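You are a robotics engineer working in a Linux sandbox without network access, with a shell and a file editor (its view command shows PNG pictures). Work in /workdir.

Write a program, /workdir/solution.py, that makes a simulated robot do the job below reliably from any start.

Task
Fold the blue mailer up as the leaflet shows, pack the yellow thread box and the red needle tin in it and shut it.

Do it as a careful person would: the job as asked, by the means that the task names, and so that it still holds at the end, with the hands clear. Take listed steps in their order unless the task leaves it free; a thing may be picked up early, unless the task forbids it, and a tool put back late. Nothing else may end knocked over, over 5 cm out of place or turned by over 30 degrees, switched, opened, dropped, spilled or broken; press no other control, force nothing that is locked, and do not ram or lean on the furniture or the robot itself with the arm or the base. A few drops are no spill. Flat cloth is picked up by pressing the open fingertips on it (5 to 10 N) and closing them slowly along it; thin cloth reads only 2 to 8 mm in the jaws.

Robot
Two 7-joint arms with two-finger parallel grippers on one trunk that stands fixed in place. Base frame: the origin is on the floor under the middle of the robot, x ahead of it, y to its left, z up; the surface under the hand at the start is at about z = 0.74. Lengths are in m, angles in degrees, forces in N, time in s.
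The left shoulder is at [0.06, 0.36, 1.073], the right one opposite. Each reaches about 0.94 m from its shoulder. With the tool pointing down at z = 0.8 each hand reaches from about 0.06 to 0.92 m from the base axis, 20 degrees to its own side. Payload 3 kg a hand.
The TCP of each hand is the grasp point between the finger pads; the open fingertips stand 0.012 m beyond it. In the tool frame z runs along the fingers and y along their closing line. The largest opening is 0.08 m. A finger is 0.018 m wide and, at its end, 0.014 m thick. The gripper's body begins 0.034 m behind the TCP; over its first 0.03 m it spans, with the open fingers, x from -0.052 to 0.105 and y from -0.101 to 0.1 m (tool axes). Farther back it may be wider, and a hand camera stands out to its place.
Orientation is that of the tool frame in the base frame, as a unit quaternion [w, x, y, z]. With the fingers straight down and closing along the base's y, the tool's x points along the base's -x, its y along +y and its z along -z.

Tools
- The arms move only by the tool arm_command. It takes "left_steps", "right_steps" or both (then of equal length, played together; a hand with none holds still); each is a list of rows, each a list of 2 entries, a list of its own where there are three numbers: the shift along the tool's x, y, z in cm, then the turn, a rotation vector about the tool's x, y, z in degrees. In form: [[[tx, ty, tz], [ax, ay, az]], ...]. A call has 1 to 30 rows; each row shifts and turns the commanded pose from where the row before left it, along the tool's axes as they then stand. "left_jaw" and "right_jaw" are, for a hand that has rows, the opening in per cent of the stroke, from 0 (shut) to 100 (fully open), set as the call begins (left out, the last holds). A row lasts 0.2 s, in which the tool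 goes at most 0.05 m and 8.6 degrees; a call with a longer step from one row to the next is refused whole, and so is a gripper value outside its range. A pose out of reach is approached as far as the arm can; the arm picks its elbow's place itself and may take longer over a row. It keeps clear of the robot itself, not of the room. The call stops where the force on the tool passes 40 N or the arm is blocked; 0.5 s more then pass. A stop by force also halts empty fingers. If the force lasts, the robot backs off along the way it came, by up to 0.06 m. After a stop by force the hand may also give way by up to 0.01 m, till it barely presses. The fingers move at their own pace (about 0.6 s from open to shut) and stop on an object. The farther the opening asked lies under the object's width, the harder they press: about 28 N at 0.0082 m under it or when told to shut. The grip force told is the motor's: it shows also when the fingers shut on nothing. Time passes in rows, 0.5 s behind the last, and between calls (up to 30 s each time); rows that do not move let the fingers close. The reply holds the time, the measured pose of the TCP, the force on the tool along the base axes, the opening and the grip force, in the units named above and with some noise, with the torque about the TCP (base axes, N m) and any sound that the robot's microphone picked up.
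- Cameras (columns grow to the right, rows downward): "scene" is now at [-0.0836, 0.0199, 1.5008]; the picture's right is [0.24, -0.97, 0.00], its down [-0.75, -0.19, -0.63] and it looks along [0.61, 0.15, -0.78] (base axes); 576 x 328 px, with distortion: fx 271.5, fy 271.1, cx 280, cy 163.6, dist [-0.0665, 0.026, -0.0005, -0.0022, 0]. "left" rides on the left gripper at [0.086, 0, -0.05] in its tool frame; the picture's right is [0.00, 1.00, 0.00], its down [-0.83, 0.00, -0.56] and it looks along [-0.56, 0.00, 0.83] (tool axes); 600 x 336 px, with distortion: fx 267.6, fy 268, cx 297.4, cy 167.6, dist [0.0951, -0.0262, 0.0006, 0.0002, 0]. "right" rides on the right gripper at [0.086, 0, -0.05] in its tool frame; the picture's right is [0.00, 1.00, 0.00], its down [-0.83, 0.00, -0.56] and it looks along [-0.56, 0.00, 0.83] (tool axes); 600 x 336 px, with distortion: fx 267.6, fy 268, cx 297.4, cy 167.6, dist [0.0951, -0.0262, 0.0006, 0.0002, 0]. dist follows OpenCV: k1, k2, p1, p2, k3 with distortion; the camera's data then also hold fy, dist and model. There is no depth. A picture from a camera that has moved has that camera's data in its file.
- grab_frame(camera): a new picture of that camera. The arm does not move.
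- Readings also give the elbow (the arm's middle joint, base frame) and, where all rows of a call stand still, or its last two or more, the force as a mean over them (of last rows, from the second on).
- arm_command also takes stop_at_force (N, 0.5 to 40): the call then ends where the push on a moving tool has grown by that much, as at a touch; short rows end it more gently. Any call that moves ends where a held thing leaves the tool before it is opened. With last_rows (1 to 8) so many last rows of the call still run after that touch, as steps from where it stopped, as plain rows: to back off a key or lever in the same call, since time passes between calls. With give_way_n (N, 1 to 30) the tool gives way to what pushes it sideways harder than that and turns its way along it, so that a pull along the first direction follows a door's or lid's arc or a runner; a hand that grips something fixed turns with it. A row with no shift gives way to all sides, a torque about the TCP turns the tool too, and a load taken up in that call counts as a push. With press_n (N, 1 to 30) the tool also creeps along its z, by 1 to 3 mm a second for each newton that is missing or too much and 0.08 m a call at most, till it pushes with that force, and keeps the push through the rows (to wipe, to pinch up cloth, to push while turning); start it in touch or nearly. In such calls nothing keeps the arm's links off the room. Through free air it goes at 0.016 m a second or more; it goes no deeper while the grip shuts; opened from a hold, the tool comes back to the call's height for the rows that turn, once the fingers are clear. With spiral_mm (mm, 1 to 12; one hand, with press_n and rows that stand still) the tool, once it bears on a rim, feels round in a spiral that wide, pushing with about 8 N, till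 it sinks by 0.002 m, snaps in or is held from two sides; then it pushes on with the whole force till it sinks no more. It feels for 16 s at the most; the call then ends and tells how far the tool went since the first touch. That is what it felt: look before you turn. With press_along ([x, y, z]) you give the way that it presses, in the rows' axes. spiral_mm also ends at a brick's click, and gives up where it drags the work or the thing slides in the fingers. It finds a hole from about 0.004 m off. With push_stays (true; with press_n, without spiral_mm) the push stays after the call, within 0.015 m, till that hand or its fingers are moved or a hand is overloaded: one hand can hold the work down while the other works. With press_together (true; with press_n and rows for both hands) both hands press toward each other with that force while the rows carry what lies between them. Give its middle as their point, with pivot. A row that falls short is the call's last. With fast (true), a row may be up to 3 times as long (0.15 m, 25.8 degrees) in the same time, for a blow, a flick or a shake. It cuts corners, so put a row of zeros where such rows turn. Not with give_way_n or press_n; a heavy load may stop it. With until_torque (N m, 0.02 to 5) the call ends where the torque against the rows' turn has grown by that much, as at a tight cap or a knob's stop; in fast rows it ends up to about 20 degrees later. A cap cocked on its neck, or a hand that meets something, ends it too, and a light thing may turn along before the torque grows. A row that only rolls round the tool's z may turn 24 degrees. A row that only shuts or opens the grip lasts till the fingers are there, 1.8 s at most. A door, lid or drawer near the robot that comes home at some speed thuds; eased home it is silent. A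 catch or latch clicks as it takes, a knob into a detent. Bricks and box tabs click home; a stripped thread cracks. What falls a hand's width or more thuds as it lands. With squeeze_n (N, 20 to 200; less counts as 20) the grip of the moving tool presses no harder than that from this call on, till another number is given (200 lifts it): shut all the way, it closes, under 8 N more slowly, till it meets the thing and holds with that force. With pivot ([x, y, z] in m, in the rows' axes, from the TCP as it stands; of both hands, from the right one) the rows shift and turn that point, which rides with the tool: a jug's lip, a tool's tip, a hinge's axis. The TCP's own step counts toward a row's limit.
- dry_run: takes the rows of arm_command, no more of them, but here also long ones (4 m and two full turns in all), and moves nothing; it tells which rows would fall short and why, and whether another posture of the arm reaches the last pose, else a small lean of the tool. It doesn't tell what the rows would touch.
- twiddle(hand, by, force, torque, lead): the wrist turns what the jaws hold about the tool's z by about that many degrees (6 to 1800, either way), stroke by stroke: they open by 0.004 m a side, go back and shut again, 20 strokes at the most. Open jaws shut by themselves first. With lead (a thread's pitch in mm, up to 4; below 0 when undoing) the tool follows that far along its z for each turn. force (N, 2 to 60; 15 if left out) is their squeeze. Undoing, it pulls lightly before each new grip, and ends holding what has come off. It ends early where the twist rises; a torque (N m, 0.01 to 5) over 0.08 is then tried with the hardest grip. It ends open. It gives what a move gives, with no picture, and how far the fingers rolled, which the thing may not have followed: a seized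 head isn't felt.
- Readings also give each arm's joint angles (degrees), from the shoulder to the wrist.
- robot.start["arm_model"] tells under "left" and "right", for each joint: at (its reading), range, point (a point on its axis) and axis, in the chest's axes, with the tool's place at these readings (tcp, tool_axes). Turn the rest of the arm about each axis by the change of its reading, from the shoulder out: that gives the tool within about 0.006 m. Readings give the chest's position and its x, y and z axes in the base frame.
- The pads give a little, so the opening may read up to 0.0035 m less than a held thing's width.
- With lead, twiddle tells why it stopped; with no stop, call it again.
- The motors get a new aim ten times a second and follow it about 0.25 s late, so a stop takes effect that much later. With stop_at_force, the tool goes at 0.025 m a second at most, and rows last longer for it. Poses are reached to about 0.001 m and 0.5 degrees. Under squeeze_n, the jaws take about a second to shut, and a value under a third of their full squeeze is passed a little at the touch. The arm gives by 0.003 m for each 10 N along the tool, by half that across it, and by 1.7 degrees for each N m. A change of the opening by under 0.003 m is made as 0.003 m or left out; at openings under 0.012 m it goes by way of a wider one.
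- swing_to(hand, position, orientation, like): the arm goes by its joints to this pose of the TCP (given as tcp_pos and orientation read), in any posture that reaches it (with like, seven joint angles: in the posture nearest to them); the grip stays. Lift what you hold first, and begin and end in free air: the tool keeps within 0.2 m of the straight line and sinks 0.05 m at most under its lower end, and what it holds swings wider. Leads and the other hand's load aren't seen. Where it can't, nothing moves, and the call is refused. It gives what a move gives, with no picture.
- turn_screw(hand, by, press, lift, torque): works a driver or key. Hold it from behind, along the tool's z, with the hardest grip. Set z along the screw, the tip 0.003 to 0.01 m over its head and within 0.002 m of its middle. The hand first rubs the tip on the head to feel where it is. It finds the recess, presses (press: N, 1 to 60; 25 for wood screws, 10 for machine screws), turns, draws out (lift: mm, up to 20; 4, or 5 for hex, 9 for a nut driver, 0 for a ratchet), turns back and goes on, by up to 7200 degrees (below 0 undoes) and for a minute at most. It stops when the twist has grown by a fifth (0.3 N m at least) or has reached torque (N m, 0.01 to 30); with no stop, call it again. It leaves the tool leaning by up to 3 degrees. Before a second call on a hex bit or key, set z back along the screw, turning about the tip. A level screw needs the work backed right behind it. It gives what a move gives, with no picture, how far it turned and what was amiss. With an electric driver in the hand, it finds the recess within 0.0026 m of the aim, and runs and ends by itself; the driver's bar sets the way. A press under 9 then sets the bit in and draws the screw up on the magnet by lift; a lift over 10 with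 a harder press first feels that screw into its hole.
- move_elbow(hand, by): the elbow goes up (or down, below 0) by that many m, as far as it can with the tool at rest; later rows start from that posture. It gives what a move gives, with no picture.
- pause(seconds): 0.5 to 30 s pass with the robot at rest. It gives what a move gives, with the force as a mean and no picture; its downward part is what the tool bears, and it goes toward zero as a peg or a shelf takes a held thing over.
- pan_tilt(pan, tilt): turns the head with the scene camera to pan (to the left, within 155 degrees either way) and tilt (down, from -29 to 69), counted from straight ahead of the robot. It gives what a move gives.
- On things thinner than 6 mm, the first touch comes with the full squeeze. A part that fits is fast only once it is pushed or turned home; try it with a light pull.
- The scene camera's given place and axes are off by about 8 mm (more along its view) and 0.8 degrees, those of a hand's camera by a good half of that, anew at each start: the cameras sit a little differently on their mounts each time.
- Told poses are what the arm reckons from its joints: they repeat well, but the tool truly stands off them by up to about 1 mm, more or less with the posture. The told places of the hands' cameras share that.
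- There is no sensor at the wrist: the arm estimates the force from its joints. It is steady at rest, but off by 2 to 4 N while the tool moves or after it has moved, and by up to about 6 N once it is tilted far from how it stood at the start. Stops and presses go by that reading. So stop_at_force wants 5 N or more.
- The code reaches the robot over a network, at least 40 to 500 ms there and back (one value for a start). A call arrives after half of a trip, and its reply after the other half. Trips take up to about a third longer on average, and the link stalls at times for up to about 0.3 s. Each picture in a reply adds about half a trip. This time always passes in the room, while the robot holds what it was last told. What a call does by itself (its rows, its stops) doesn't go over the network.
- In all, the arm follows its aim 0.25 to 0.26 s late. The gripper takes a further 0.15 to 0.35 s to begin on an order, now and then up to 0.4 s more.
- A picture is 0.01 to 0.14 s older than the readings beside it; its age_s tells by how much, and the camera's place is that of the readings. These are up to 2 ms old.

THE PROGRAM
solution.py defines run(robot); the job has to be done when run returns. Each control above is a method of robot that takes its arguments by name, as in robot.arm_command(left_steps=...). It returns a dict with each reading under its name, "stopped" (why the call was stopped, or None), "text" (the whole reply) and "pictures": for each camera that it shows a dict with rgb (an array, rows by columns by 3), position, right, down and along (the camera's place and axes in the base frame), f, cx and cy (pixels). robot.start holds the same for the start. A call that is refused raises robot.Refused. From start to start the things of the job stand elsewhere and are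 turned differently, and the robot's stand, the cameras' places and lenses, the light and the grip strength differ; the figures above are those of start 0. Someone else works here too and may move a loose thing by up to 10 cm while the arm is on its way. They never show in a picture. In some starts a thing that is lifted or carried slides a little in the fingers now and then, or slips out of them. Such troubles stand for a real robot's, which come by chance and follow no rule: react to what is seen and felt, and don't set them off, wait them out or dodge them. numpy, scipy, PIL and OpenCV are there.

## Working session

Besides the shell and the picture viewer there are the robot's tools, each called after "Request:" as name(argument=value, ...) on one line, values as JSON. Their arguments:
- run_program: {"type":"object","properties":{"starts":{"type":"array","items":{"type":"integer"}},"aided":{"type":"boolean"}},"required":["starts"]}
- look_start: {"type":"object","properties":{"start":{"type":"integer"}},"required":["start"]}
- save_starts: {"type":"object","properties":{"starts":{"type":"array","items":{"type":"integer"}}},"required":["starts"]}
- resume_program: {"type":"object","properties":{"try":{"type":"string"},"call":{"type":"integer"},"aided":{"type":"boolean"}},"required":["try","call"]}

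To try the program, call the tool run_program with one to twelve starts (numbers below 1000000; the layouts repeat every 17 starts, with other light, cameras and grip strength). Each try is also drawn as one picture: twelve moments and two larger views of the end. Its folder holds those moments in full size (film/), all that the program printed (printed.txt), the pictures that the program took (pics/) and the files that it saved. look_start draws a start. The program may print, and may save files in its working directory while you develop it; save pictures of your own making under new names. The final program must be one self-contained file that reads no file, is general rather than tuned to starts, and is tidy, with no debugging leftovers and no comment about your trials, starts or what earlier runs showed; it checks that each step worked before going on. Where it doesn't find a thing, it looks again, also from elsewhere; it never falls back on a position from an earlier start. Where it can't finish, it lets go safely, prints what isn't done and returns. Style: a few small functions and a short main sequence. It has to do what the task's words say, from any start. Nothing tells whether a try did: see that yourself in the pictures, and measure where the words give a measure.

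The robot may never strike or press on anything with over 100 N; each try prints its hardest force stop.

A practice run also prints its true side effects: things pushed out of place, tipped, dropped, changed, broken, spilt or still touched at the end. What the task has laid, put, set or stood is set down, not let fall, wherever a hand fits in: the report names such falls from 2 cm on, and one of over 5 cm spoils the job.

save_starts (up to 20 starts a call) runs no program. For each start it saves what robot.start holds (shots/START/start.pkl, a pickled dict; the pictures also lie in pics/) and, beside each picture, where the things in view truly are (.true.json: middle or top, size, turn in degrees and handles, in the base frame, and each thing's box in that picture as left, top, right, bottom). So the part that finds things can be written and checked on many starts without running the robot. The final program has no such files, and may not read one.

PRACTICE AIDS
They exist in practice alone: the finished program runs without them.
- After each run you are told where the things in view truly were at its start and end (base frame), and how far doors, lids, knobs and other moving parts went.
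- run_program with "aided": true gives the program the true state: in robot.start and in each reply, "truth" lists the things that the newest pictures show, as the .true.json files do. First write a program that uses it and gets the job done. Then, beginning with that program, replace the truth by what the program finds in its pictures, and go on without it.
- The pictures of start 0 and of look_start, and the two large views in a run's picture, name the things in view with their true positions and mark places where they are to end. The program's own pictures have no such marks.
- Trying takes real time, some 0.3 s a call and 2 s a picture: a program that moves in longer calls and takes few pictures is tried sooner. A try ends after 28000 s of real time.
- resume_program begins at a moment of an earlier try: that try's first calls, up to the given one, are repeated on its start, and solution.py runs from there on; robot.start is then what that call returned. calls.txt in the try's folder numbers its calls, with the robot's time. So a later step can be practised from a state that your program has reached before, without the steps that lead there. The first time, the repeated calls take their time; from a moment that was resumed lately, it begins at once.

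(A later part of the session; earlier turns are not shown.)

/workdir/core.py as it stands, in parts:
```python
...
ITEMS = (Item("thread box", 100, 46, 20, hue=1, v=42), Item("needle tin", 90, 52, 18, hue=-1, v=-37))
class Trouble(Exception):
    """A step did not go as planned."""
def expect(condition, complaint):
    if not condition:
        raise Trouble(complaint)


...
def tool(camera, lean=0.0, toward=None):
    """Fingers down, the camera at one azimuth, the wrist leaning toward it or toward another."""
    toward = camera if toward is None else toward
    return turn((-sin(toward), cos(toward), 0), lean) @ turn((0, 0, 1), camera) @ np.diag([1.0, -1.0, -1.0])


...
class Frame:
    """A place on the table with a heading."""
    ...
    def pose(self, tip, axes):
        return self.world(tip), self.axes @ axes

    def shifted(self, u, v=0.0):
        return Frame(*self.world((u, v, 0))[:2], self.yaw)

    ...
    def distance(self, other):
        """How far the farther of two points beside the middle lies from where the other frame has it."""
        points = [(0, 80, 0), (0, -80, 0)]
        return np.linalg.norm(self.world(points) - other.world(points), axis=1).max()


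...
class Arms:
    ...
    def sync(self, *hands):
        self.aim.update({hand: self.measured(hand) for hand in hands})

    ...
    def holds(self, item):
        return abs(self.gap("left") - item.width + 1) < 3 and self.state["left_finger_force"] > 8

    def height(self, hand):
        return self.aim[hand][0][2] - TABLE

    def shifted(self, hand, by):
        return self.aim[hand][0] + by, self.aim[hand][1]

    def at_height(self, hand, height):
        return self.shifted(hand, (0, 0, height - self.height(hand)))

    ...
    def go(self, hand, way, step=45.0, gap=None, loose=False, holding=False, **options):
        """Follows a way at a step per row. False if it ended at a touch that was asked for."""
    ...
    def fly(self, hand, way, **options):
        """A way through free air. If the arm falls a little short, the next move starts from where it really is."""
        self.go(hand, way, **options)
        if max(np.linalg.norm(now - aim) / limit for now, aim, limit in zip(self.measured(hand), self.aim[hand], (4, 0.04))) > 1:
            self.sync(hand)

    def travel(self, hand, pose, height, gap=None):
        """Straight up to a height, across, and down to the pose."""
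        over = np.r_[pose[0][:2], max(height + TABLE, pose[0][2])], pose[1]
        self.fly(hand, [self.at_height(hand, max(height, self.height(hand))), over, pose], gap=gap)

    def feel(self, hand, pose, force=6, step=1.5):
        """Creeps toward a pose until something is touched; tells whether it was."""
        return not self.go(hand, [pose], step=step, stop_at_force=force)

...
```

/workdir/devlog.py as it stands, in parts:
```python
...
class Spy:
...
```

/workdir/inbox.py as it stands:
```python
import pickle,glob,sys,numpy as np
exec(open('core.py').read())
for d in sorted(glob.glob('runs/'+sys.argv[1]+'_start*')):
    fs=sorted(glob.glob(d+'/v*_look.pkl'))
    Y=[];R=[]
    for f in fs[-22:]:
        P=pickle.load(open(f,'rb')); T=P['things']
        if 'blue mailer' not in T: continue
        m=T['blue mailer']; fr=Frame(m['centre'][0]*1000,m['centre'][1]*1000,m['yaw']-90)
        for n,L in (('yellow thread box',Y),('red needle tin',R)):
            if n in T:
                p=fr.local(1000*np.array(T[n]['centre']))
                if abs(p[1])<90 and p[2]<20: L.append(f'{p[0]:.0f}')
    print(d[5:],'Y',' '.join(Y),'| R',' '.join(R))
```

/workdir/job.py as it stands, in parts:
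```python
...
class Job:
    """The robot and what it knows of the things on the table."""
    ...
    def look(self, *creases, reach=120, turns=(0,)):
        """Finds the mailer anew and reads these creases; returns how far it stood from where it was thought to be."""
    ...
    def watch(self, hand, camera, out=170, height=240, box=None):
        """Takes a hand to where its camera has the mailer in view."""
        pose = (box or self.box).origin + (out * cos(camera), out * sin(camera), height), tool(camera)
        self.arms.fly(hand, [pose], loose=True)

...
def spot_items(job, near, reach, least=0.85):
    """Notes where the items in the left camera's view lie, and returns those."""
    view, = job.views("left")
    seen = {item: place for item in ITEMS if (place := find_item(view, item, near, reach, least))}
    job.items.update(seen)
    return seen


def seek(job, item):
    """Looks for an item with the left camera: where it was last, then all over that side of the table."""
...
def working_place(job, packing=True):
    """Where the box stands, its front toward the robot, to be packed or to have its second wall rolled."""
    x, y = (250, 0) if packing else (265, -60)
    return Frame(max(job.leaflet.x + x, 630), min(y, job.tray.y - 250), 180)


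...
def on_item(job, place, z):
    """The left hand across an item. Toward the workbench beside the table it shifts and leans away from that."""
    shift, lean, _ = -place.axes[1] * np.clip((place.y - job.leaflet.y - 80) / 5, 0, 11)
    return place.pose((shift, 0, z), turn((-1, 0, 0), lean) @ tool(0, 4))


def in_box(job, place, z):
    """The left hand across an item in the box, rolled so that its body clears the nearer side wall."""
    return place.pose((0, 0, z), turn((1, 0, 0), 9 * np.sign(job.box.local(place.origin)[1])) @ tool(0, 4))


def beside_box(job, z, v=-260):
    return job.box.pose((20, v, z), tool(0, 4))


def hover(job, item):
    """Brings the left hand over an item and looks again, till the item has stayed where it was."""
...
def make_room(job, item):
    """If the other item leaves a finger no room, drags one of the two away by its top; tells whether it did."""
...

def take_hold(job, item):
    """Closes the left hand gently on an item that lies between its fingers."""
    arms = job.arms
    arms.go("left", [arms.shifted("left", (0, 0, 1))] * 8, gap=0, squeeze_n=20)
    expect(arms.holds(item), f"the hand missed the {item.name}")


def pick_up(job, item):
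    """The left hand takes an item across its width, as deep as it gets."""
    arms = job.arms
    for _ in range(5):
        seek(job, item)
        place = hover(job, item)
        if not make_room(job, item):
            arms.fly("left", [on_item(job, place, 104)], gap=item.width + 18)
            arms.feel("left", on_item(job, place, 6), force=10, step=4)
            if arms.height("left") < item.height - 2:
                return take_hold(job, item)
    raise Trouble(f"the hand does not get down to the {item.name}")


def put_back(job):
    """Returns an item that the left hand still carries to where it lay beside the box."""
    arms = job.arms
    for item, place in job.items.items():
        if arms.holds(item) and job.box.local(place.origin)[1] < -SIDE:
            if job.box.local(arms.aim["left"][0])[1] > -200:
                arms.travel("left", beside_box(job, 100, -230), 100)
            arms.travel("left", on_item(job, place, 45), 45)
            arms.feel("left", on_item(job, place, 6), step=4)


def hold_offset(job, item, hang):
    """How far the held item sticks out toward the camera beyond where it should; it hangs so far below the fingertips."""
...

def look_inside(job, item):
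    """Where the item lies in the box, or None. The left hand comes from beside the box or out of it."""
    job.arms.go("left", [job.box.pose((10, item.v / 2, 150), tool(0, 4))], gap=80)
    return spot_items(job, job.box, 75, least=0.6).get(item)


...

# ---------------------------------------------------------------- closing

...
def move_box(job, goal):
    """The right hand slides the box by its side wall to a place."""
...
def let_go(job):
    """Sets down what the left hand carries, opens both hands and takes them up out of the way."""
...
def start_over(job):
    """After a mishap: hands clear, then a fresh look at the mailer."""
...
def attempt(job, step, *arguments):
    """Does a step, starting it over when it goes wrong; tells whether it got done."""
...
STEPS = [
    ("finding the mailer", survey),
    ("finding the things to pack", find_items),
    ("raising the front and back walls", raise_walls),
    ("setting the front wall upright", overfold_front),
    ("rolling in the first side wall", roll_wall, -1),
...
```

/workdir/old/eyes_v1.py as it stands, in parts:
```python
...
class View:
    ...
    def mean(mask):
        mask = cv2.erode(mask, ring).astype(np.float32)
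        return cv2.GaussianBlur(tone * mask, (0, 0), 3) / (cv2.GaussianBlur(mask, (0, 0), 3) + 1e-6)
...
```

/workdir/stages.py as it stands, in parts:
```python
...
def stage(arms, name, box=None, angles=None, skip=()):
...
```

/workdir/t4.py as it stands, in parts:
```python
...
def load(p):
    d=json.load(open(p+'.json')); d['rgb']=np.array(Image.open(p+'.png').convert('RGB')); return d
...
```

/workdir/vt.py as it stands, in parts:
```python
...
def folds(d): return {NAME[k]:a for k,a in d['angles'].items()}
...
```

Request:
run_program(starts=[202,209,211,210], aided=true)

```text
start 202: the program ran to its end; ended at 98 s after 66 calls; force stops 0; side effects: none; picture: runs/084_start202/film.png
truly, at the start (base frame, m): blue mailer middle [0.602, -0.197, 0.741], turned 99.0 degrees; yellow thread box middle [0.534, 0.206, 0.754], turned 72.0 degrees; blue mailer inside top [0.598, -0.198, 0.743], turned 99.0 degrees; red needle tin middle [0.62, 0.182, 0.753], turned 79.0 degrees; posting tray middle [0.577, 0.194, 0.746], turned 75.0 degrees; mailer leaflet middle [0.341, 0.179, 0.873], turned 90.0 degrees; blue mailer left outer wall middle [0.623, -0.325, 0.741], turned to 0.0 degrees (shut 90.0, open 0.0); blue mailer left back ear middle [0.531, -0.333, 0.741], turned to 0.0 degrees (shut 90.0, open 0.0); blue mailer right inner wall middle [0.569, 0.0, 0.741], turned to 0.0 degrees (shut 90.0, open 0.0); blue mailer back wall middle [0.51, -0.212, 0.741], turned to -0.0 degrees (shut 90.0, open 0.0); blue mailer left wall top middle [0.629, -0.36, 0.741], turned to 0.0 degrees (shut 90.0, open 0.0); blue mailer left front ear middle [0.712, -0.303, 0.741], turned to -0.0 degrees (shut 90.0, open 0.0); blue mailer left inner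 wall middle [0.634, -0.393, 0.741], turned to 0.0 degrees (shut 90.0, open 0.0); blue mailer front wall middle [0.693, -0.182, 0.741], turned to 0.0 degrees (shut 90.0, open 0.0); blue mailer right wall top middle [0.575, -0.034, 0.741], turned to 0.0 degrees (shut 90.0, open 0.0); blue mailer left lid wing middle [0.437, -0.336, 0.741], turned to 0.0 degrees (shut 90.0, open 0.0)
truly, at the end (base frame, m): blue mailer middle [0.603, -0.189, 0.742], turned 100.0 degrees; yellow thread box middle [0.589, -0.117, 0.753], turned 180.0 degrees; blue mailer inside top [0.599, -0.19, 0.743], turned 100.0 degrees; red needle tin middle [0.594, -0.042, 0.752], turned 180.0 degrees; blue mailer right outer wall middle [0.581, -0.061, 0.741], turned to -0.0 degrees (shut 90.0, open 0.0); blue mailer right wall top middle [0.575, -0.027, 0.741], turned to 0.0 degrees (shut 90.0, open 0.0); blue mailer right inner wall middle [0.569, 0.007, 0.742], turned to -0.0 degrees (shut 90.0, open 0.0); blue mailer right front ear middle [0.672, -0.053, 0.742], turned to 0.0 degrees (shut 90.0, open 0.0); blue mailer right back ear middle [0.492, -0.084, 0.742], turned to 0.0 degrees (shut 90.0, open 0.0); blue mailer front wall middle [0.694, -0.173, 0.742], turned to 0.0 degrees (shut 90.0, open 0.0); blue mailer back wall middle [0.511, -0.205, 0.742], turned to -0.0 degrees (shut 90.0, open 0.0); blue mailer right lid wing middle [0.401, -0.112, 0.742], turned to 0.0 degrees (shut 90.0, open 0.0); posting tray middle [0.578, 0.194, 0.746], turned 75.0 degrees; blue mailer lid middle [0.421, -0.22, 0.741], turned to 0.0 degrees (shut 90.0, open 0.0); blue mailer left outer wall middle [0.625, -0.317, 0.742], turned to -0.0 degrees (shut 90.0, open 0.0); blue mailer left wall top middle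 [0.631, -0.351, 0.741], turned to 0.0 degrees (shut 90.0, open 0.0)
truly, parts that move: blue mailer left outer wall turns from 90 (shut) to 0 (open) degrees: 0 at the start, 0 to 0 on the way, -0 at the end; blue mailer left back ear turns from 90 (shut) to 0 (open) degrees: 0 at the start, 0 to 0 on the way, 0 at the end; blue mailer right inner wall turns from 90 (shut) to 0 (open) degrees: 0 at the start, 0 to 0 on the way, -0 at the end; blue mailer back wall turns from 90 (shut) to 0 (open) degrees: -0 at the start, -0 to -0 on the way, -0 at the end; blue mailer left wall top turns from 90 (shut) to 0 (open) degrees: 0 at the start, 0 to 0 on the way, 0 at the end; blue mailer left front ear turns from 90 (shut) to 0 (open) degrees: -0 at the start, -0 to -0 on the way, 0 at the end; blue mailer left inner wall turns from 90 (shut) to 0 (open) degrees: 0 at the start, 0 to 0 on the way, 0 at the end; blue mailer front wall turns from 90 (shut) to 0 (open) degrees: 0 at the start, 0 to 0 on the way, 0 at the end

start 209: the program ran to its end; ended at 101 s after 66 calls; force stops 0; side effects: none; picture: runs/084_start209/film.png
truly, at the start (base frame, m): blue mailer middle [0.69, -0.123, 0.741], turned 72.0 degrees; yellow thread box middle [0.657, 0.392, 0.754], turned -53.0 degrees; blue mailer inside top [0.686, -0.121, 0.743], turned 72.0 degrees; red needle tin middle [0.588, 0.334, 0.753], turned -46.0 degrees; mailer leaflet middle [0.373, 0.285, 0.873], turned 92.0 degrees; blue mailer left back ear middle [0.565, -0.211, 0.741], turned to 0.0 degrees (shut 90.0, open 0.0); blue mailer back wall middle [0.602, -0.094, 0.741], turned to -0.0 degrees (shut 90.0, open 0.0); blue mailer left lid wing middle [0.48, -0.171, 0.741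], turned to 0.0 degrees (shut 90.0, open 0.0); blue mailer lid middle [0.515, -0.066, 0.741], turned to -0.0 degrees (shut 90.0, open 0.0); blue mailer left outer wall middle [0.65, -0.246, 0.741], turned to 0.0 degrees (shut 90.0, open 0.0); blue mailer left wall top middle [0.639, -0.28, 0.741], turned to 0.0 degrees (shut 90.0, open 0.0); blue mailer left inner wall middle [0.629, -0.312, 0.741], turned to 0.0 degrees (shut 90.0, open 0.0); blue mailer tuck flap middle [0.431, -0.039, 0.741], turned to -0.0 degrees (shut 90.0, open 0.0); blue mailer left front ear middle [0.74, -0.267, 0.741], turned to -0.0 degrees (shut 90.0, open 0.0); blue mailer right back ear middle [0.641, 0.022, 0.741], turned to 0.0 degrees (shut 90.0, open 0.0); blue mailer right lid wing middle [0.548, 0.039, 0.741], turned to 0.0 degrees (shut 90.0, open 0.0)
truly, at the end (base frame, m): blue mailer middle [0.691, -0.127, 0.742], turned 72.0 degrees; yellow thread box middle [0.621, -0.018, 0.753], turned 1.0 degrees; blue mailer inside top [0.687, -0.125, 0.743], turned 72.0 degrees; red needle tin middle [0.633, 0.065, 0.751], turned -2.0 degrees; blue mailer right back ear middle [0.641, 0.018, 0.741], turned to -0.0 degrees (shut 90.0, open 0.0); blue mailer right lid wing middle [0.548, 0.035, 0.742], turned to 0.0 degrees (shut 90.0, open 0.0); blue mailer right wall top middle [0.741, 0.03, 0.742], turned to 0.0 degrees (shut 90.0, open 0.0); blue mailer right outer wall middle [0.731, -0.003, 0.742], turned to 0.0 degrees (shut 90.0, open 0.0); blue mailer right inner wall middle [0.752, 0.063, 0.742], turned to 0.0 degrees (shut 90.0, open 0.0); blue mailer back wall middle [0.602, -0.098, 0.742], turned to -0.0 degrees (shut 90.0, open 0.0); blue mailer lid middle [0.515,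 -0.07, 0.742], turned to 0.0 degrees (shut 90.0, open 0.0); blue mailer right front ear middle [0.816, -0.038, 0.742], turned to 0.0 degrees (shut 90.0, open 0.0); blue mailer tuck flap middle [0.432, -0.044, 0.742], turned to 0.0 degrees (shut 90.0, open 0.0); blue mailer left outer wall middle [0.651, -0.25, 0.742], turned to 0.0 degrees (shut 90.0, open 0.0); blue mailer left back ear middle [0.566, -0.215, 0.742], turned to 0.0 degrees (shut 90.0, open 0.0); blue mailer left wall top middle [0.641, -0.284, 0.742], turned to 0.0 degrees (shut 90.0, open 0.0)
truly, parts that move: blue mailer left back ear turns from 90 (shut) to 0 (open) degrees: 0 at the start, 0 to 0 on the way, 0 at the end; blue mailer back wall turns from 90 (shut) to 0 (open) degrees: -0 at the start, -0 to -0 on the way, -0 at the end; blue mailer left lid wing turns from 90 (shut) to 0 (open) degrees: 0 at the start, 0 to 0 on the way, 0 at the end; blue mailer lid turns from 90 (shut) to 0 (open) degrees: -0 at the start, -0 to -0 on the way, 0 at the end; blue mailer left outer wall turns from 90 (shut) to 0 (open) degrees: 0 at the start, 0 to 0 on the way, 0 at the end; blue mailer left wall top turns from 90 (shut) to 0 (open) degrees: 0 at the start, 0 to 0 on the way, 0 at the end; blue mailer left inner wall turns from 90 (shut) to 0 (open) degrees: 0 at the start, 0 to 0 on the way, -0 at the end; blue mailer tuck flap turns from 90 (shut) to 0 (open) degrees: -0 at the start, -0 to -0 on the way, 0 at the end

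start 211: the program ran to its end; ended at 97 s after 66 calls; force stops 0; side effects: none; picture: runs/084_start211/film.png
truly, at the start (base frame, m): blue mailer middle [0.628, -0.319, 0.741], turned 103.0 degrees; yellow thread box middle [0.629, 0.098, 0.754], turned -96.0 degrees; blue mailer inside top [0.624, -0.32, 0.743], turned 103.0 degrees; red needle tin middle [0.539, 0.103, 0.753], turned -89.0 degrees; blue mailer back wall middle [0.537, -0.341, 0.741], turned to -0.0 degrees (shut 90.0, open 0.0); blue mailer lid middle [0.449, -0.362, 0.741], turned to -0.0 degrees (shut 90.0, open 0.0); blue mailer left back ear middle [0.567, -0.459, 0.741], turned to 0.0 degrees (shut 90.0, open 0.0); blue mailer left lid wing middle [0.473, -0.47, 0.741], turned to 0.0 degrees (shut 90.0, open 0.0); blue mailer right back ear middle [0.511, -0.221, 0.741], turned to 0.0 degrees (shut 90.0, open 0.0); blue mailer right lid wing middle [0.422, -0.255, 0.741], turned to 0.0 degrees (shut 90.0, open 0.0); blue mailer tuck flap middle [0.363, -0.382, 0.741], turned to -0.0 degrees (shut 90.0, open 0.0); posting tray middle [0.584, 0.101, 0.746], turned -93.0 degrees; blue mailer left outer wall middle [0.658, -0.446, 0.741], turned to 0.0 degrees (shut 90.0, open 0.0); blue mailer right outer wall middle [0.598, -0.193, 0.741], turned to 0.0 degrees (shut 90.0, open 0.0); blue mailer left wall top middle [0.666, -0.48, 0.741], turned to 0.0 degrees (shut 90.0, open 0.0); blue mailer front wall middle [0.718, -0.298, 0.741], turned to 0.0 degrees (shut 90.0, open 0.0)
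truly, at the end (base frame, m): blue mailer middle [0.629, -0.322, 0.742], turned 103.0 degrees; yellow thread box middle [0.571, -0.216, 0.753], turned 0.0 degrees; blue mailer inside top [0.625, -0.323, 0.743], turned 103.0 degrees; red needle tin middle [0.577, -0.142, 0.752], turned 0.0 degrees; blue mailer right inner wall middle [0.583, -0.128, 0.742], turned to -0.0 degrees (shut 90.0, open 0.0); blue mailer right wall top middle [0.591, -0.161, 0.742], turned to 0.0 degrees (shut 90.0, open 0.0); blue mailer right outer wall middle [0.599, -0.195, 0.741], turned to -0.0 degrees (shut 90.0, open 0.0); blue mailer right back ear middle [0.511, -0.224, 0.741], turned to -0.0 degrees (shut 90.0, open 0.0); blue mailer right front ear middle [0.69, -0.182, 0.742], turned to 0.0 degrees (shut 90.0, open 0.0); blue mailer right lid wing middle [0.423, -0.257, 0.742], turned to 0.0 degrees (shut 90.0, open 0.0); blue mailer back wall middle [0.538, -0.343, 0.742], turned to -0.0 degrees (shut 90.0, open 0.0); blue mailer front wall middle [0.719, -0.301, 0.742], turned to 0.0 degrees (shut 90.0, open 0.0); posting tray middle [0.586, 0.101, 0.746], turned -93.0 degrees; blue mailer left back ear middle [0.568, -0.462, 0.742], turned to 0.0 degrees (shut 90.0, open 0.0); blue mailer lid middle [0.449, -0.364, 0.741], turned to 0.0 degrees (shut 90.0, open 0.0); blue mailer left outer wall middle [0.659, -0.448, 0.742], turned to 0.0 degrees (shut 90.0, open 0.0)
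truly, parts that move: blue mailer back wall turns from 90 (shut) to 0 (open) degrees: -0 at the start, -0 to -0 on the way, -0 at the end; blue mailer lid turns from 90 (shut) to 0 (open) degrees: -0 at the start, -0 to -0 on the way, 0 at the end; blue mailer left back ear turns from 90 (shut) to 0 (open) degrees: 0 at the start, 0 to 0 on the way, 0 at the end; blue mailer left lid wing turns from 90 (shut) to 0 (open) degrees: 0 at the start, 0 to 0 on the way, 0 at the end; blue mailer right back ear turns from 90 (shut) to 0 (open) degrees: 0 at the start, 0 to 0 on the way, -0 at the end; blue mailer right lid wing turns from 90 (shut) to 0 (open) degrees: 0 at the start, 0 to 0 on the way, 0 at the end; blue mailer tuck flap turns from 90 (shut) to 0 (open) degrees: -0 at the start, -0 to -0 on the way, -0 at the end; blue mailer left outer wall turns from 90 (shut) to 0 (open) degrees: 0 at the start, 0 to 0 on the way, 0 at the end

start 210: the program ran to its end; ended at 128 s after 66 calls; force stops 0; side effects: none; picture: runs/084_start210/film.png
truly, at the start (base frame, m): blue mailer middle [0.63, -0.211, 0.741], turned 91.0 degrees; yellow thread box middle [0.549, 0.314, 0.754], turned 0.0 degrees; blue mailer inside top [0.626, -0.211, 0.743], turned 91.0 degrees; red needle tin middle [0.554, 0.225, 0.753], turned 7.0 degrees; mailer leaflet middle [0.322, 0.185, 0.873], turned 90.0 degrees; posting tray middle [0.552, 0.269, 0.746], turned 3.0 degrees; blue mailer left back ear middle [0.54, -0.334, 0.741], turned to 0.0 degrees (shut 90.0, open 0.0); blue mailer back wall middle [0.537, -0.212, 0.741], turned to -0.0 degrees (shut 90.0, open 0.0); blue mailer left outer wall middle [0.632, -0.34, 0.741], turned to 0.0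 degrees (shut 90.0, open 0.0); blue mailer left lid wing middle [0.446, -0.324, 0.741], turned to 0.0 degrees (shut 90.0, open 0.0); blue mailer lid middle [0.446, -0.213, 0.741], turned to -0.0 degrees (shut 90.0, open 0.0); blue mailer left wall top middle [0.633, -0.375, 0.741], turned to 0.0 degrees (shut 90.0, open 0.0); blue mailer left inner wall middle [0.633, -0.41, 0.741], turned to 0.0 degrees (shut 90.0, open 0.0); blue mailer left front ear middle [0.724, -0.331, 0.741], turned to -0.0 degrees (shut 90.0, open 0.0); blue mailer right back ear middle [0.537, -0.09, 0.741], turned to 0.0 degrees (shut 90.0, open 0.0); blue mailer front wall middle [0.723, -0.209, 0.741], turned to 0.0 degrees (shut 90.0, open 0.0)
truly, at the end (base frame, m): blue mailer middle [0.63, -0.211, 0.742], turned 91.0 degrees; yellow thread box middle [0.575, -0.115, 0.753], turned 180.0 degrees; blue mailer inside top [0.626, -0.211, 0.743], turned 91.0 degrees; red needle tin middle [0.581, -0.037, 0.752], turned 178.0 degrees; blue mailer right wall top middle [0.628, -0.046, 0.741], turned to 0.0 degrees (shut 90.0, open 0.0); blue mailer right inner wall middle [0.627, -0.011, 0.742], turned to 0.0 degrees (shut 90.0, open 0.0); blue mailer right back ear middle [0.537, -0.09, 0.741], turned to -0.0 degrees (shut 90.0, open 0.0); blue mailer right outer wall middle [0.628, -0.081, 0.741], turned to -0.0 degrees (shut 90.0, open 0.0); blue mailer right lid wing middle [0.443, -0.103, 0.742], turned to 0.0 degrees (shut 90.0, open 0.0); blue mailer right front ear middle [0.72, -0.087, 0.742], turned to 0.0 degrees (shut 90.0, open 0.0); blue mailer back wall middle [0.537, -0.212, 0.741], turned to 0.0 degrees (shut 90.0, open 0.0); blue mailer lid middle [0.446, -0.213,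 0.742], turned to 0.0 degrees (shut 90.0, open 0.0); blue mailer front wall middle [0.723, -0.209, 0.742], turned to 0.0 degrees (shut 90.0, open 0.0); blue mailer left back ear middle [0.541, -0.334, 0.742], turned to 0.0 degrees (shut 90.0, open 0.0); blue mailer left outer wall middle [0.632, -0.34, 0.742], turned to 0.0 degrees (shut 90.0, open 0.0); blue mailer left wall top middle [0.633, -0.375, 0.742], turned to -0.0 degrees (shut 90.0, open 0.0)
truly, parts that move: blue mailer left back ear turns from 90 (shut) to 0 (open) degrees: 0 at the start, 0 to 0 on the way, 0 at the end; blue mailer back wall turns from 90 (shut) to 0 (open) degrees: -0 at the start, -0 to -0 on the way, 0 at the end; blue mailer left outer wall turns from 90 (shut) to 0 (open) degrees: 0 at the start, 0 to 0 on the way, 0 at the end; blue mailer left lid wing turns from 90 (shut) to 0 (open) degrees: 0 at the start, 0 to 0 on the way, 0 at the end; blue mailer lid turns from 90 (shut) to 0 (open) degrees: -0 at the start, -0 to -0 on the way, 0 at the end; blue mailer left wall top turns from 90 (shut) to 0 (open) degrees: 0 at the start, 0 to 0 on the way, -0 at the end; blue mailer left inner wall turns from 90 (shut) to 0 (open) degrees: 0 at the start, 0 to 0 on the way, -0 at the end; blue mailer left front ear turns from 90 (shut) to 0 (open) degrees: -0 at the start, -0 to -0 on the way, -0 at the end
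```

```bash
cd /workdir; for d in runs/084_start*; do echo $d; grep -E 'REL|STOP|TROUBLE|->|rror' $d/log.txt | cut -c1-200; done
```

```text
runs/084_start202
REL before drag by [-34.    7.8   0. ] [ 3.1  1.9 90.9] tilt 0 at [0.62, 0.182, 0.753] yaw 79.0 gap 80.0 F 0.1 [0.577, 0.194, 0.746]
 21   28s L -31.0,-262.7,22.8 f3,0,4 g0.0  STOP row 23 (left hand): changed by as much as was asked
REL after drag [ 3.4 -0.1 87.1] tilt 0 at [0.589, 0.189, 0.753] yaw 74.0 gap 80.0 F 0.0 [0.577, 0.194, 0.746]
 32   44s L 3.7,-268.6,22.8 f1,3,3 g0.0  STOP row 24 (left hand): changed by as much as was asked
  -> True
  -> False
REL grip [ 3.2  0.3 -8.5] tilt 1 at [0.536, 0.206, 0.755] yaw 71.0 gap 45.2 F 17.4 [0.577, 0.194, 0.746]
  -> -1.0
REL beside hang 3.0 [ 3.  -0.7 -8.1] tilt 1 at [0.569, 0.051, 0.783] yaw 180.0 gap 45.2 F 17.1 [0.577, 0.194, 0.746]
 47   69s L 0.1,41.6,9.3 f-0,2,4 g45.2  STOP row 8 (left hand): changed by as much as was asked
REL down [ 3.1 -0.3 -8. ] tilt 10 at [0.589, -0.12, 0.757] yaw -180.0 gap 45.2 F 17.4 None
  -> False
 56   85s L -33.1,-258.0,13.2 f-1,0,2 g70.5  STOP row 25 (left hand): changed by as much as was asked
REL grip [-3.   0.3  0.9] tilt 0 at [0.624, 0.176, 0.753] yaw 73.0 gap 51.3 F 18.5 [0.578, 0.194, 0.746]
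  -> -9.0
REL beside hang 10.2 [-2.6  0.2  1.4] tilt 1 at [0.574, 0.051, 0.78] yaw 180.0 gap 51.3 F 18.5 [0.578, 0.194, 0.746]
 63   94s L 1.4,-36.2,16.4 f-1,3,2 g51.3  STOP row 7 (left hand): changed by as much as was asked
REL down [-2.7 -0.   0.6] tilt 9 at [0.594, -0.043, 0.756] yaw 180.0 gap 51.3 F 18.9 [0.578, 0.194, 0.746]
runs/084_start209
REL before drag by [-25.9 -20.    0. ] [ 9.3 -5.4 89.7] tilt 0 at [0.657, 0.392, 0.754] yaw -53.0 gap 79.9 F 0.0 [0.623, 0.363, 0.746]
 21   29s L -34.0,-364.2,25.4 f2,0,4 g0.0  STOP row 23 (left hand): changed by as much as was asked
REL after drag [ 4.8 -4.7 86.7] tilt 0 at [0.634, 0.372, 0.754] yaw -58.0 gap 79.9 F 0.0 [0.623, 0.362, 0.746]
 32   46s L -9.6,-345.6,24.7 f-0,-1,-1 g0.0  STOP row 23 (left hand): changed by as much as was asked
  -> True
  -> False
REL grip [ 0.4 -0.7 -2.5] tilt 0 at [0.672, 0.391, 0.754] yaw -62.0 gap 44.8 F 18.2 [0.616, 0.359, 0.746]
  -> 6.0
REL beside hang 3.0 [ 1.6 -1.2 -2.6] tilt 3 at [0.601, 0.159, 0.778] yaw 0.0 gap 44.8 F 18.4 [0.615, 0.358, 0.746]
 47   72s L 1.1,41.5,14.9 f-1,2,2 g44.8  STOP row 8 (left hand): changed by as much as was asked
REL down [ 0.9 -0.8 -2.1] tilt 12 at [0.622, -0.013, 0.757] yaw 1.0 gap 44.8 F 17.5 None
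  -> False
REL grip [-10.1  -0.4  -5.8] tilt 0 at [0.584, 0.331, 0.753] yaw -46.0 gap 51.4 F 19.6 [0.615, 0.358, 0.746]
  -> -8.0
REL beside hang 3.0 [-9.8 -0.7 -5.6] tilt 2 at [0.613, 0.159, 0.78] yaw 0.0 gap 51.4 F 18.7 [0.615, 0.358, 0.746]
 63   97s L 0.2,-37.5,9.7 f-2,-0,2 g51.4  STOP row 8 (left hand): changed by as much as was asked
REL down [-9.6 -0.5 -5.7] tilt 8 at [0.633, 0.065, 0.756] yaw 0.0 gap 51.4 F 19.0 None
runs/084_start210
REL before drag by [-4.3 34.3  0. ] [ 4.4  3.4 90.4] tilt 0 at [0.554, 0.225, 0.753] yaw 7.0 gap 80.0 F 0.1 [0.552, 0.269, 0.746]
 21   32s L 15.9,-299.3,23.0 f2,1,2 g0.0  STOP row 23 (left hand): changed by as much as was asked
REL after drag [ 2.9 -1.3 86.3] tilt 0 at [0.552, 0.259, 0.753] yaw 7.0 gap 79.8 F 0.0 [0.552, 0.27, 0.746]
 32   54s L 18.4,-334.6,23.2 f0,0,2 g0.0  STOP row 23 (left hand): changed by as much as was asked
  -> True
  -> False
 40   74s L 28.0,-387.0,12.8 f1,1,2 g63.7  STOP row 25 (left hand): changed by as much as was asked
REL grip [1.  0.2 0.7] tilt 0 at [0.549, 0.312, 0.754] yaw 0.0 gap 45.3 F 21.2 [0.552, 0.269, 0.746]
  -> 2.0
REL beside hang 9.8 [0.5 1.4 1.6] tilt 8 at [0.555, 0.057, 0.78] yaw 180.0 gap 44.6 F 18.4 [0.552, 0.269, 0.746]
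 47   92s L 0.2,41.4,15.8 f-1,-1,-0 g44.6  STOP row 8 (left hand): changed by as much as was asked
REL down [0.7 1.7 2.5] tilt 1 at [0.575, -0.115, 0.753] yaw 180.0 gap 44.6 F 17.9 None
  -> False
 56  112s L 13.1,-282.2,13.8 f1,-1,2 g71.5  STOP row 25 (left hand): changed by as much as was asked
REL grip [-4.4 -0.2  2.4] tilt 0 at [0.558, 0.206, 0.753] yaw 15.0 gap 51.7 F 20.6 [0.552, 0.269, 0.746]
  -> -7.0
REL beside hang 10.8 [-5.7  0.   2.3] tilt 0 at [0.561, 0.055, 0.78] yaw 178.0 gap 51.7 F 20.2 [0.552, 0.269, 0.746]
 63  124s L 0.5,-36.3,17.1 f0,0,-1 g51.5  STOP row 7 (left hand): changed by as much as was asked
REL down [-5.6  0.4  1.5] tilt 8 at [0.581, -0.038, 0.756] yaw 178.0 gap 51.5 F 19.6 None
runs/084_start211
REL before drag by [-33.6   2.8   0. ] [ 9.4 -3.6 89.3] tilt 0 at [0.629, 0.098, 0.754] yaw -96.0 gap 80.0 F 0.0 [0.584, 0.101, 0.746]
 21   27s L -57.8,-268.2,25.1 f-3,2,1 g0.0  STOP row 23 (left hand): changed by as much as was asked
REL after drag [ 8.1 -1.1 87.4] tilt 0 at [0.597, 0.101, 0.754] yaw -96.0 gap 79.8 F 0.0 [0.584, 0.101, 0.746]
 32   43s L -24.4,-271.2,25.0 f-1,-0,2 g0.0  STOP row 23 (left hand): changed by as much as was asked
  -> True
  -> False
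REL grip [ 3.2  0.6 -6.2] tilt 0 at [0.636, 0.097, 0.754] yaw -96.0 gap 44.4 F 21.1 [0.585, 0.101, 0.746]
  -> 1.0
REL beside hang 3.0 [ 3.6  0.7 -6. ] tilt 1 at [0.55, -0.042, 0.781] yaw 0.0 gap 44.4 F 21.1 [0.585, 0.101, 0.746]
 47   68s L 0.6,41.1,10.6 f-1,-1,1 g44.4  STOP row 8 (left hand): changed by as much as was asked
REL down [ 2.3  0.2 -5.7] tilt 9 at [0.571, -0.213, 0.756] yaw 0.0 gap 44.4 F 21.3 None
  -> False
 56   84s L 30.9,-277.7,5.3 f1,1,2 g70.0  STOP row 25 (left hand): changed by as much as was asked
REL grip [-2.2 -0.  -6.9] tilt 0 at [0.543, 0.103, 0.753] yaw -90.0 gap 51.6 F 17.1 [0.586, 0.101, 0.746]
  -> -9.0
REL beside hang 2.3 [-2.9 -0.1 -6.7] tilt 0 at [0.556, -0.043, 0.781] yaw -1.0 gap 51.6 F 18.1 [0.586, 0.101, 0.746]
 63   94s L -0.4,-36.3,10.0 f1,0,3 g51.6  STOP row 8 (left hand): changed by as much as was asked
REL down [-2.8  0.8 -6.8] tilt 9 at [0.577, -0.137, 0.757] yaw 0.0 gap 51.6 F 17.5 [0.586, 0.101, 0.746]
```

```bash
cd /workdir && python - <<'E'
s=open('job.py').read()
s=s.replace('''            arms.feel("left", on_item(job, place, 6), force=10, step=4)
''','''            arms.feel("left", on_item(job, place, 6), force=10, step=4)
            arms.sync("left")
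''')
open('job.py','w').write(s)
E
cat > res2.py <<'E'
"""res2.py MOUNTPKL 'box' 'leaflet' 'item0' 'item1' extra.py: resume program for a plain run at the packing stage."""
import sys,pickle
P=pickle.load(open(sys.argv[1],'rb'))
s=''.join(open(n).read() for n in ('core.py','eyes.py','job.py','devlog.py'))
s+=f'''
def resumed(robot):
    spy=Spy(robot); SPY[0]=spy; job=Job(spy)
    for k,v in { {k:v.tolist() for k,v in P['mounts'].items()} }.items(): job.mounts[k][:]=v
    job.box=Frame({sys.argv[2]}); job.leaflet=Frame({sys.argv[3]})
    job.folds={{(name, side): 90 for name in ("front ear", "back ear", "outer", "top", "inner") for side in (1,-1)}}; job.folds.update(front=89,back=89)
    job.items=dict(zip(ITEMS,(Frame({sys.argv[4]}),Frame({sys.argv[5]})))); job.tray=Frame(*np.mean([p.origin[:2] for p in job.items.values()],axis=0))
    return job
def go_on(job,first,last=99):
    for name,step,*a in STEPS[first:last]:
        if not attempt(job,step,*a): let_go(job); print('Not done',name); return
    print('done')
'''+open(sys.argv[6]).read()
open('solution.py','w').write(s)
E
cat > extra.py <<'E'
def run(robot):
    job=resumed(robot); job.taken=set(ITEMS); job.items[ITEMS[0]]=job.box.shifted(0,38)
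    start_over(job)
    go_on(job,9,10)
    job.look()
E
python res2.py $(ls runs/084_start202/v*item.pkl | head -1) 630,-56,180 341,179 534,206,72 620,182,79 extra.py
```

```text
(no output)
```

Request:
resume_program(try="082_start202", call=228, aided=true)

```text
start 202: the program ran to its end; ended at 499 s after 31 calls; force stops 0; side effects: needle tin was dropped, not set down; red needle tin was let fall 6 cm into its place; picture: runs/085_start202/film.png
truly, at the start (base frame, m): blue mailer middle [0.602, -0.197, 0.741], turned 99.0 degrees; yellow thread box middle [0.534, 0.206, 0.754], turned 72.0 degrees; blue mailer inside top [0.598, -0.198, 0.743], turned 99.0 degrees; red needle tin middle [0.62, 0.182, 0.753], turned 79.0 degrees; posting tray middle [0.577, 0.194, 0.746], turned 75.0 degrees; mailer leaflet middle [0.341, 0.179, 0.873], turned 90.0 degrees; blue mailer left outer wall middle [0.623, -0.325, 0.741], turned to 0.0 degrees (shut 90.0, open 0.0); blue mailer left back ear middle [0.531, -0.333, 0.741], turned to 0.0 degrees (shut 90.0, open 0.0); blue mailer right inner wall middle [0.569, 0.0, 0.741], turned to 0.0 degrees (shut 90.0, open 0.0); blue mailer back wall middle [0.51, -0.212, 0.741], turned to -0.0 degrees (shut 90.0, open 0.0); blue mailer left wall top middle [0.629, -0.36, 0.741], turned to 0.0 degrees (shut 90.0, open 0.0); blue mailer left front ear middle [0.712, -0.303, 0.741], turned to -0.0 degrees (shut 90.0, open 0.0); blue mailer left inner wall middle [0.634, -0.393, 0.741], turned to 0.0 degrees (shut 90.0, open 0.0); blue mailer front wall middle [0.693, -0.182, 0.741], turned to 0.0 degrees (shut 90.0, open 0.0); blue mailer right wall top middle [0.575, -0.034, 0.741], turned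 to 0.0 degrees (shut 90.0, open 0.0); blue mailer left lid wing middle [0.437, -0.336, 0.741], turned to 0.0 degrees (shut 90.0, open 0.0)
truly, at the end (base frame, m): blue mailer middle [0.631, -0.054, 0.741], turned -91.0 degrees; yellow thread box middle [0.639, -0.091, 0.753], turned 179.0 degrees; blue mailer inside top [0.635, -0.054, 0.743], turned -91.0 degrees; red needle tin middle [0.64, -0.018, 0.752], turned 179.0 degrees; posting tray middle [0.577, 0.194, 0.746], turned 75.0 degrees; blue mailer left lid wing middle [0.695, 0.056, 0.865], turned to -0.2 degrees (shut 90.0, open 0.0); blue mailer left wall top middle [0.632, 0.041, 0.805], turned to 89.5 degrees (shut 90.0, open 0.0); blue mailer right lid wing middle [0.692, -0.165, 0.865], turned to 0.1 degrees (shut 90.0, open 0.0); blue mailer left outer wall middle [0.632, 0.045, 0.773], turned to 89.6 degrees (shut 90.0, open 0.0); blue mailer left front ear middle [0.598, 0.042, 0.772], turned to 89.5 degrees (shut 90.0, open 0.0); blue mailer left inner wall middle [0.632, 0.038, 0.774], turned to 89.9 degrees (shut 90.0, open 0.0); blue mailer left back ear middle [0.666, 0.041, 0.772], turned to 89.5 degrees (shut 90.0, open 0.0); blue mailer tuck flap middle [0.694, -0.055, 0.952], turned to 0.0 degrees (shut 90.0, open 0.0); blue mailer right wall top middle [0.629, -0.149, 0.805], turned to 88.9 degrees (shut 90.0, open 0.0); mailer leaflet middle [0.341, 0.179, 0.873], turned 90.0 degrees; blue mailer right outer wall middle [0.629, -0.152, 0.773], turned to 89.6 degrees (shut 90.0, open 0.0)
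truly, parts that move: blue mailer left outer wall turns from 90 (shut) to 0 (open) degrees: 0 at the start, -2.8 to 90.4 on the way, 89.6 at the end; blue mailer left back ear turns from 90 (shut) to 0 (open) degrees: 0 at the start, -0.4 to 155.1 on the way, 89.5 at the end; blue mailer right inner wall turns from 90 (shut) to 0 (open) degrees: 0 at the start, 0 to 108.2 on the way, 90.5 at the end; blue mailer back wall turns from 90 (shut) to 0 (open) degrees: -0 at the start, -0 to 138 on the way, 89.4 at the end; blue mailer left wall top turns from 90 (shut) to 0 (open) degrees: 0 at the start, 0 to 97.8 on the way, 89.5 at the end; blue mailer left front ear turns from 90 (shut) to 0 (open) degrees: -0 at the start, -20.7 to 151.3 on the way, 89.5 at the end; blue mailer left inner wall turns from 90 (shut) to 0 (open) degrees: 0 at the start, 0 to 112.4 on the way, 89.9 at the end; blue mailer front wall turns from 90 (shut) to 0 (open) degrees: 0 at the start, -19.5 to 145.3 on the way, 90.1 at the end
done
```

```bash
cd /workdir; cut -c1-200 runs/085_start202/log.txt; python inbox.py 085
```

```text
== start_over
== let_go
== put_back
  1  459s L 4.1,-35.4,91.7 f-1,1,1 g55.6  
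  2  460s L 8.6,-35.3,151.4 f-0,1,5 g55.6  
  3  462s L 7.9,-35.4,260.1 f0,2,1 g55.6  
  4  464s R 45.7,215.6,259.4 f-0,1,-0 g59.4  
  5  466s R 46.0,215.6,319.6 f-0,1,-2 g59.4  
  6  466s R 46.0,215.5,319.2 f0,1,-2 g59.4  
  7  467s move_elbow L 8.0,-35.3,259.9 f2,2,3 g55.6 j3 -14  
  8  470s L 19.6,-275.4,299.9 f2,2,2 g55.6  
  9  471s R 30.7,218.0,280.3 f-0,2,-1 g59.4  
 10  472s move_elbow R 30.9,218.0,280.6 f0,2,-1 g59.4 j3 -4  
 13 LOOK (633,-56,179) moved 3.9 share 0.86 cpu 2.7 lid=0 | true [ 2.  -0.1  1. ] dyaw 0.6 fe+=90 be+=90 O-=90 T-=90 O+=90 T+=89 I+=90
== pack needle tin
 14  477s L 20.4,-259.9,149.7 f0,-1,4 g55.6  
 15  479s L 10.0,-18.4,149.1 f-1,0,2 g79.7  
 16 ITEM thread box (643,-90,-2) true [-2.7 -1.7 13. ] dyaw 1
 16 ITEM needle tin (630,-17,-1) true [-3.8 -4.  12. ] dyaw 0
== put_right needle tin
 17  480s L 4.2,-39.4,89.7 f-1,2,3 g67.7  
 18  485s L 4.8,-38.7,13.7 f2,-1,7 g67.7  STOP row 21 (left hand): changed by as much as was asked
 19  487s L 4.7,-39.0,14.3 f-0,2,3 g51.9  
 20  489s L -0.0,-38.2,30.2 f-2,0,2 g51.9  
== set_down needle tin 0
 21  490s L -0.3,-37.2,28.0 f-1,1,3 g51.9  
 22  491s L -8.5,-38.3,28.8 f-0,2,4 g51.9  
 23  493s L -8.7,-38.5,14.4 f-1,2,3 g51.9  STOP row 7 (left hand): changed by as much as was asked
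 24  495s L -8.6,-38.5,14.3 f-1,2,3 g60.8  
 25  496s L 0.2,-36.8,89.2 f-0,1,3 g60.8  
 26  497s L 9.7,-18.2,149.1 f-0,1,3 g80.0  
 27 ITEM thread box (640,-90,-1) true [-1.1 -1.1 13. ] dyaw 0
 27 ITEM needle tin (643,-14,-1) true [-2.5 -4.1 12. ] dyaw 0
 28  499s L 21.5,-279.9,149.8 f-0,1,1 g80.0  
 31 LOOK (633,-53,179) moved 3.7 share 0.94 cpu 0.5 | true [2.  1.5 1. ] dyaw 0.3 fe-=90 be-=90 O-=90 T-=90 I-=90 O+=90 T+=89
085_start202 Y -9 -9 | R 5 -8
```

```bash
cd /workdir
python - <<'E'
s=open('job.py').read()
a=s.index('def take_hold('); b=s.index('def put_back(')
s=s[:a]+'''def take_hold(job, item, pose, deep):
    """Lowers the open left hand round an item and, if the fingertips get below a height, closes it gently."""
    arms = job.arms
    arms.feel("left", pose, force=10, step=4)
    arms.sync("left")
    if arms.height("left") < deep:
        arms.go("left", [arms.shifted("left", (0, 0, 1))] * 8, gap=0, squeeze_n=20)
    return arms.holds(item)


def pick_up(job, item):
    """The left hand takes an item across its width, as deep as it gets."""
    for _ in range(5):
        seek(job, item)
        place = hover(job, item)
        if not make_room(job, item):
            job.arms.fly("left", [on_item(job, place, 104)], gap=item.width + 18)
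            if take_hold(job, item, on_item(job, place, 6), item.height - 2):
                return
    raise Trouble(f"the hand does not get hold of the {item.name}")


'''+s[b:]
a=s.index('def look_inside('); b=s.index('# ---------------------------------------------------------------- closing')
s=s[:a]+'''def lies_inside(job, item):
    """Looks into the box with the left hand, which comes from beside the box or out of it and ends beside it."""
    job.arms.go("left", [job.box.pose((10, item.v / 2, 150), tool(0, 4))], gap=80, squeeze_n=200)
    seen = spot_items(job, job.box, 75, least=0.6)
    job.arms.go("left", [beside_box(job, -280, 150)])
    return item in seen


def set_down(job, item, u):
    """Lowers an item that is held in the box, toward the back wall so that the tuck has room in front of it."""
    arms, middle, back = job.arms, job.box.shifted(u, item.v), job.box.shifted(u - 8, item.v)
    arms.go("left", [in_box(job, middle, 48)], step=20, holding=True)
    arms.feel("left", in_box(job, middle, 30), step=5)
    arms.go("left", [in_box(job, back, arms.height("left") + 1)], step=3, holding=True)
    arms.feel("left", in_box(job, back, 9), step=3)
    expect(arms.height("left") < 40, f"the {item.name} does not go into the box")
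    arms.go("left", [arms.aim["left"]] * 5, gap=item.width + 9)
    arms.go("left", [in_box(job, back, 45), in_box(job, middle, 90)])


def carry_over(job, item):
    """Takes an item into the box, keeping it low but for a short hop over the wall."""
    arms = job.arms
    pick_up(job, item)
    job.taken.add(item)
    hang = arms.height("left") - 4
    arms.go("left", [arms.at_height("left", 32 + hang), beside_box(job, -230, 32 + hang)], holding=True)
    expect(job.look() < 25, "the box has moved")
    u = -hold_offset(job, item, hang)
    expect(arms.holds(item) and abs(u) < 22, f"the {item.name} does not sit well in the fingers")
    way = [beside_box(job, -170, z + hang) for z in (32, 86)]
    way += [job.box.pose((u, v, z), tool(0, 4)) for v, z in ((-45, 86 + hang), (-30, 80 + hang), (-30, 66), (-30, 48))]
    arms.go("left", way, holding=True)
    set_down(job, item, u)


def put_right(job, item):
    """Lays an item that has fallen into the box in its place, if the fingers get round it."""
    arms, place = job.arms, job.items[item]
    place = Frame(place.x, place.y, job.box.yaw + np.clip((place.yaw - job.box.yaw + 90) % 180 - 90, -20, 20))
    arms.go("left", [in_box(job, place, 150), in_box(job, place, 90)], gap=item.width + 16)
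    if take_hold(job, item, in_box(job, place, 9), 16):
        arms.go("left", [in_box(job, place, 40)], holding=True)
        set_down(job, item, 0)
    else:
        arms.go("left", [in_box(job, place, 90)])


def pack(job, item):
    """Lays an item in the box."""
    if job.box.distance(working_place(job)) > 25:
        move_box(job, working_place(job))
        job.watch("right", 258, 220, 260)
        job.look()
    if item in job.taken:
        job.arms.travel("left", beside_box(job, -280, 150), 150)
    if item in job.taken and lies_inside(job, item):
        put_right(job, item)
    else:
        carry_over(job, item)
    expect(lies_inside(job, item), f"the {item.name} is not in the box")


'''+s[b:]
s=s.replace('def beside_box(job, z, v=-260):','def beside_box(job, v, z):').replace('beside_box(job, 100, -230)','beside_box(job, -230, 100)')
open('job.py','w').write(s)
E
sed -n '/^# -* packing/,/^# -* closing/p' job.py | head -75
```

```text
# ---------------------------------------------------------------- packing

def on_item(job, place, z):
    """The left hand across an item. Toward the workbench beside the table it shifts and leans away from that."""
    shift, lean, _ = -place.axes[1] * np.clip((place.y - job.leaflet.y - 80) / 5, 0, 11)
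    return place.pose((shift, 0, z), turn((-1, 0, 0), lean) @ tool(0, 4))


def in_box(job, place, z):
    """The left hand across an item in the box, rolled so that its body clears the nearer side wall."""
    return place.pose((0, 0, z), turn((1, 0, 0), 9 * np.sign(job.box.local(place.origin)[1])) @ tool(0, 4))


def beside_box(job, v, z):
    return job.box.pose((20, v, z), tool(0, 4))


def hover(job, item):
    """Brings the left hand over an item and looks again, till the item has stayed where it was."""
    for _ in range(4):
        last = job.items[item]
        job.arms.travel("left", on_item(job, last, 104), 110, gap=80)
        place = spot_items(job, last, 200).get(item) or seek(job, item)
        if np.linalg.norm(place.origin - last.origin) < 15:
            return place
    raise Trouble(f"the {item.name} doesn't stay put")


def make_room(job, item):
    """If the other item leaves a finger no room, drags one of the two away by its top; tells whether it did."""
    arms, place, other = job.arms, job.items[item], ITEMS[1 - ITEMS.index(item)]
    outline = border(both_halves([(-other.length / 2, other.width / 2), (other.length / 2, other.width / 2)]))
    points = place.local(job.items[other].world(np.c_[outline, 0 * outline[:, 0]]))
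    side = np.sign(points[:, 1].mean())
    room = min((side * v for u, v, _ in points if abs(u) < 25), default=np.inf) - item.width / 2
    if room > 29:
        return False
    push = side * min(42 - room, 42) * place.axes[:, 1]
    choices = [(item, -push)] + [(other, push)] * int(room > -6)
    dragged, by = min(choices, key=lambda choice: np.linalg.norm(job.items[choice[0]].origin + choice[1] - job.tray.origin))
    place = hover(job, dragged)
    arms.fly("left", [on_item(job, place, 104)] * 3, gap=0)
    expect(arms.feel("left", on_item(job, place, 12), step=4), f"the {dragged.name} is not under the hand")
    arms.press("left", [arms.aim["left"]] * 4 + [arms.shifted("left", by)], 7, step=4)
    arms.lift_off("left", (0, 0, 40))
    job.items[dragged] = Frame(*(place.origin + by)[:2], place.yaw)
    return True


def take_hold(job, item, pose, deep):
    """Lowers the open left hand round an item and, if the fingertips get below a height, closes it gently."""
    arms = job.arms
    arms.feel("left", pose, force=10, step=4)
    arms.sync("left")
    if arms.height("left") < deep:
        arms.go("left", [arms.shifted("left", (0, 0, 1))] * 8, gap=0, squeeze_n=20)
    return arms.holds(item)


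def pick_up(job, item):
    """The left hand takes an item across its width, as deep as it gets."""
    for _ in range(5):
        seek(job, item)
        place = hover(job, item)
        if not make_room(job, item):
            job.arms.fly("left", [on_item(job, place, 104)], gap=item.width + 18)
            if take_hold(job, item, on_item(job, place, 6), item.height - 2):
                return
    raise Trouble(f"the hand does not get hold of the {item.name}")


def put_back(job):
    """Returns an item that the left hand still carries to where it lay beside the box."""
    arms = job.arms
    for item, place in job.items.items():
```

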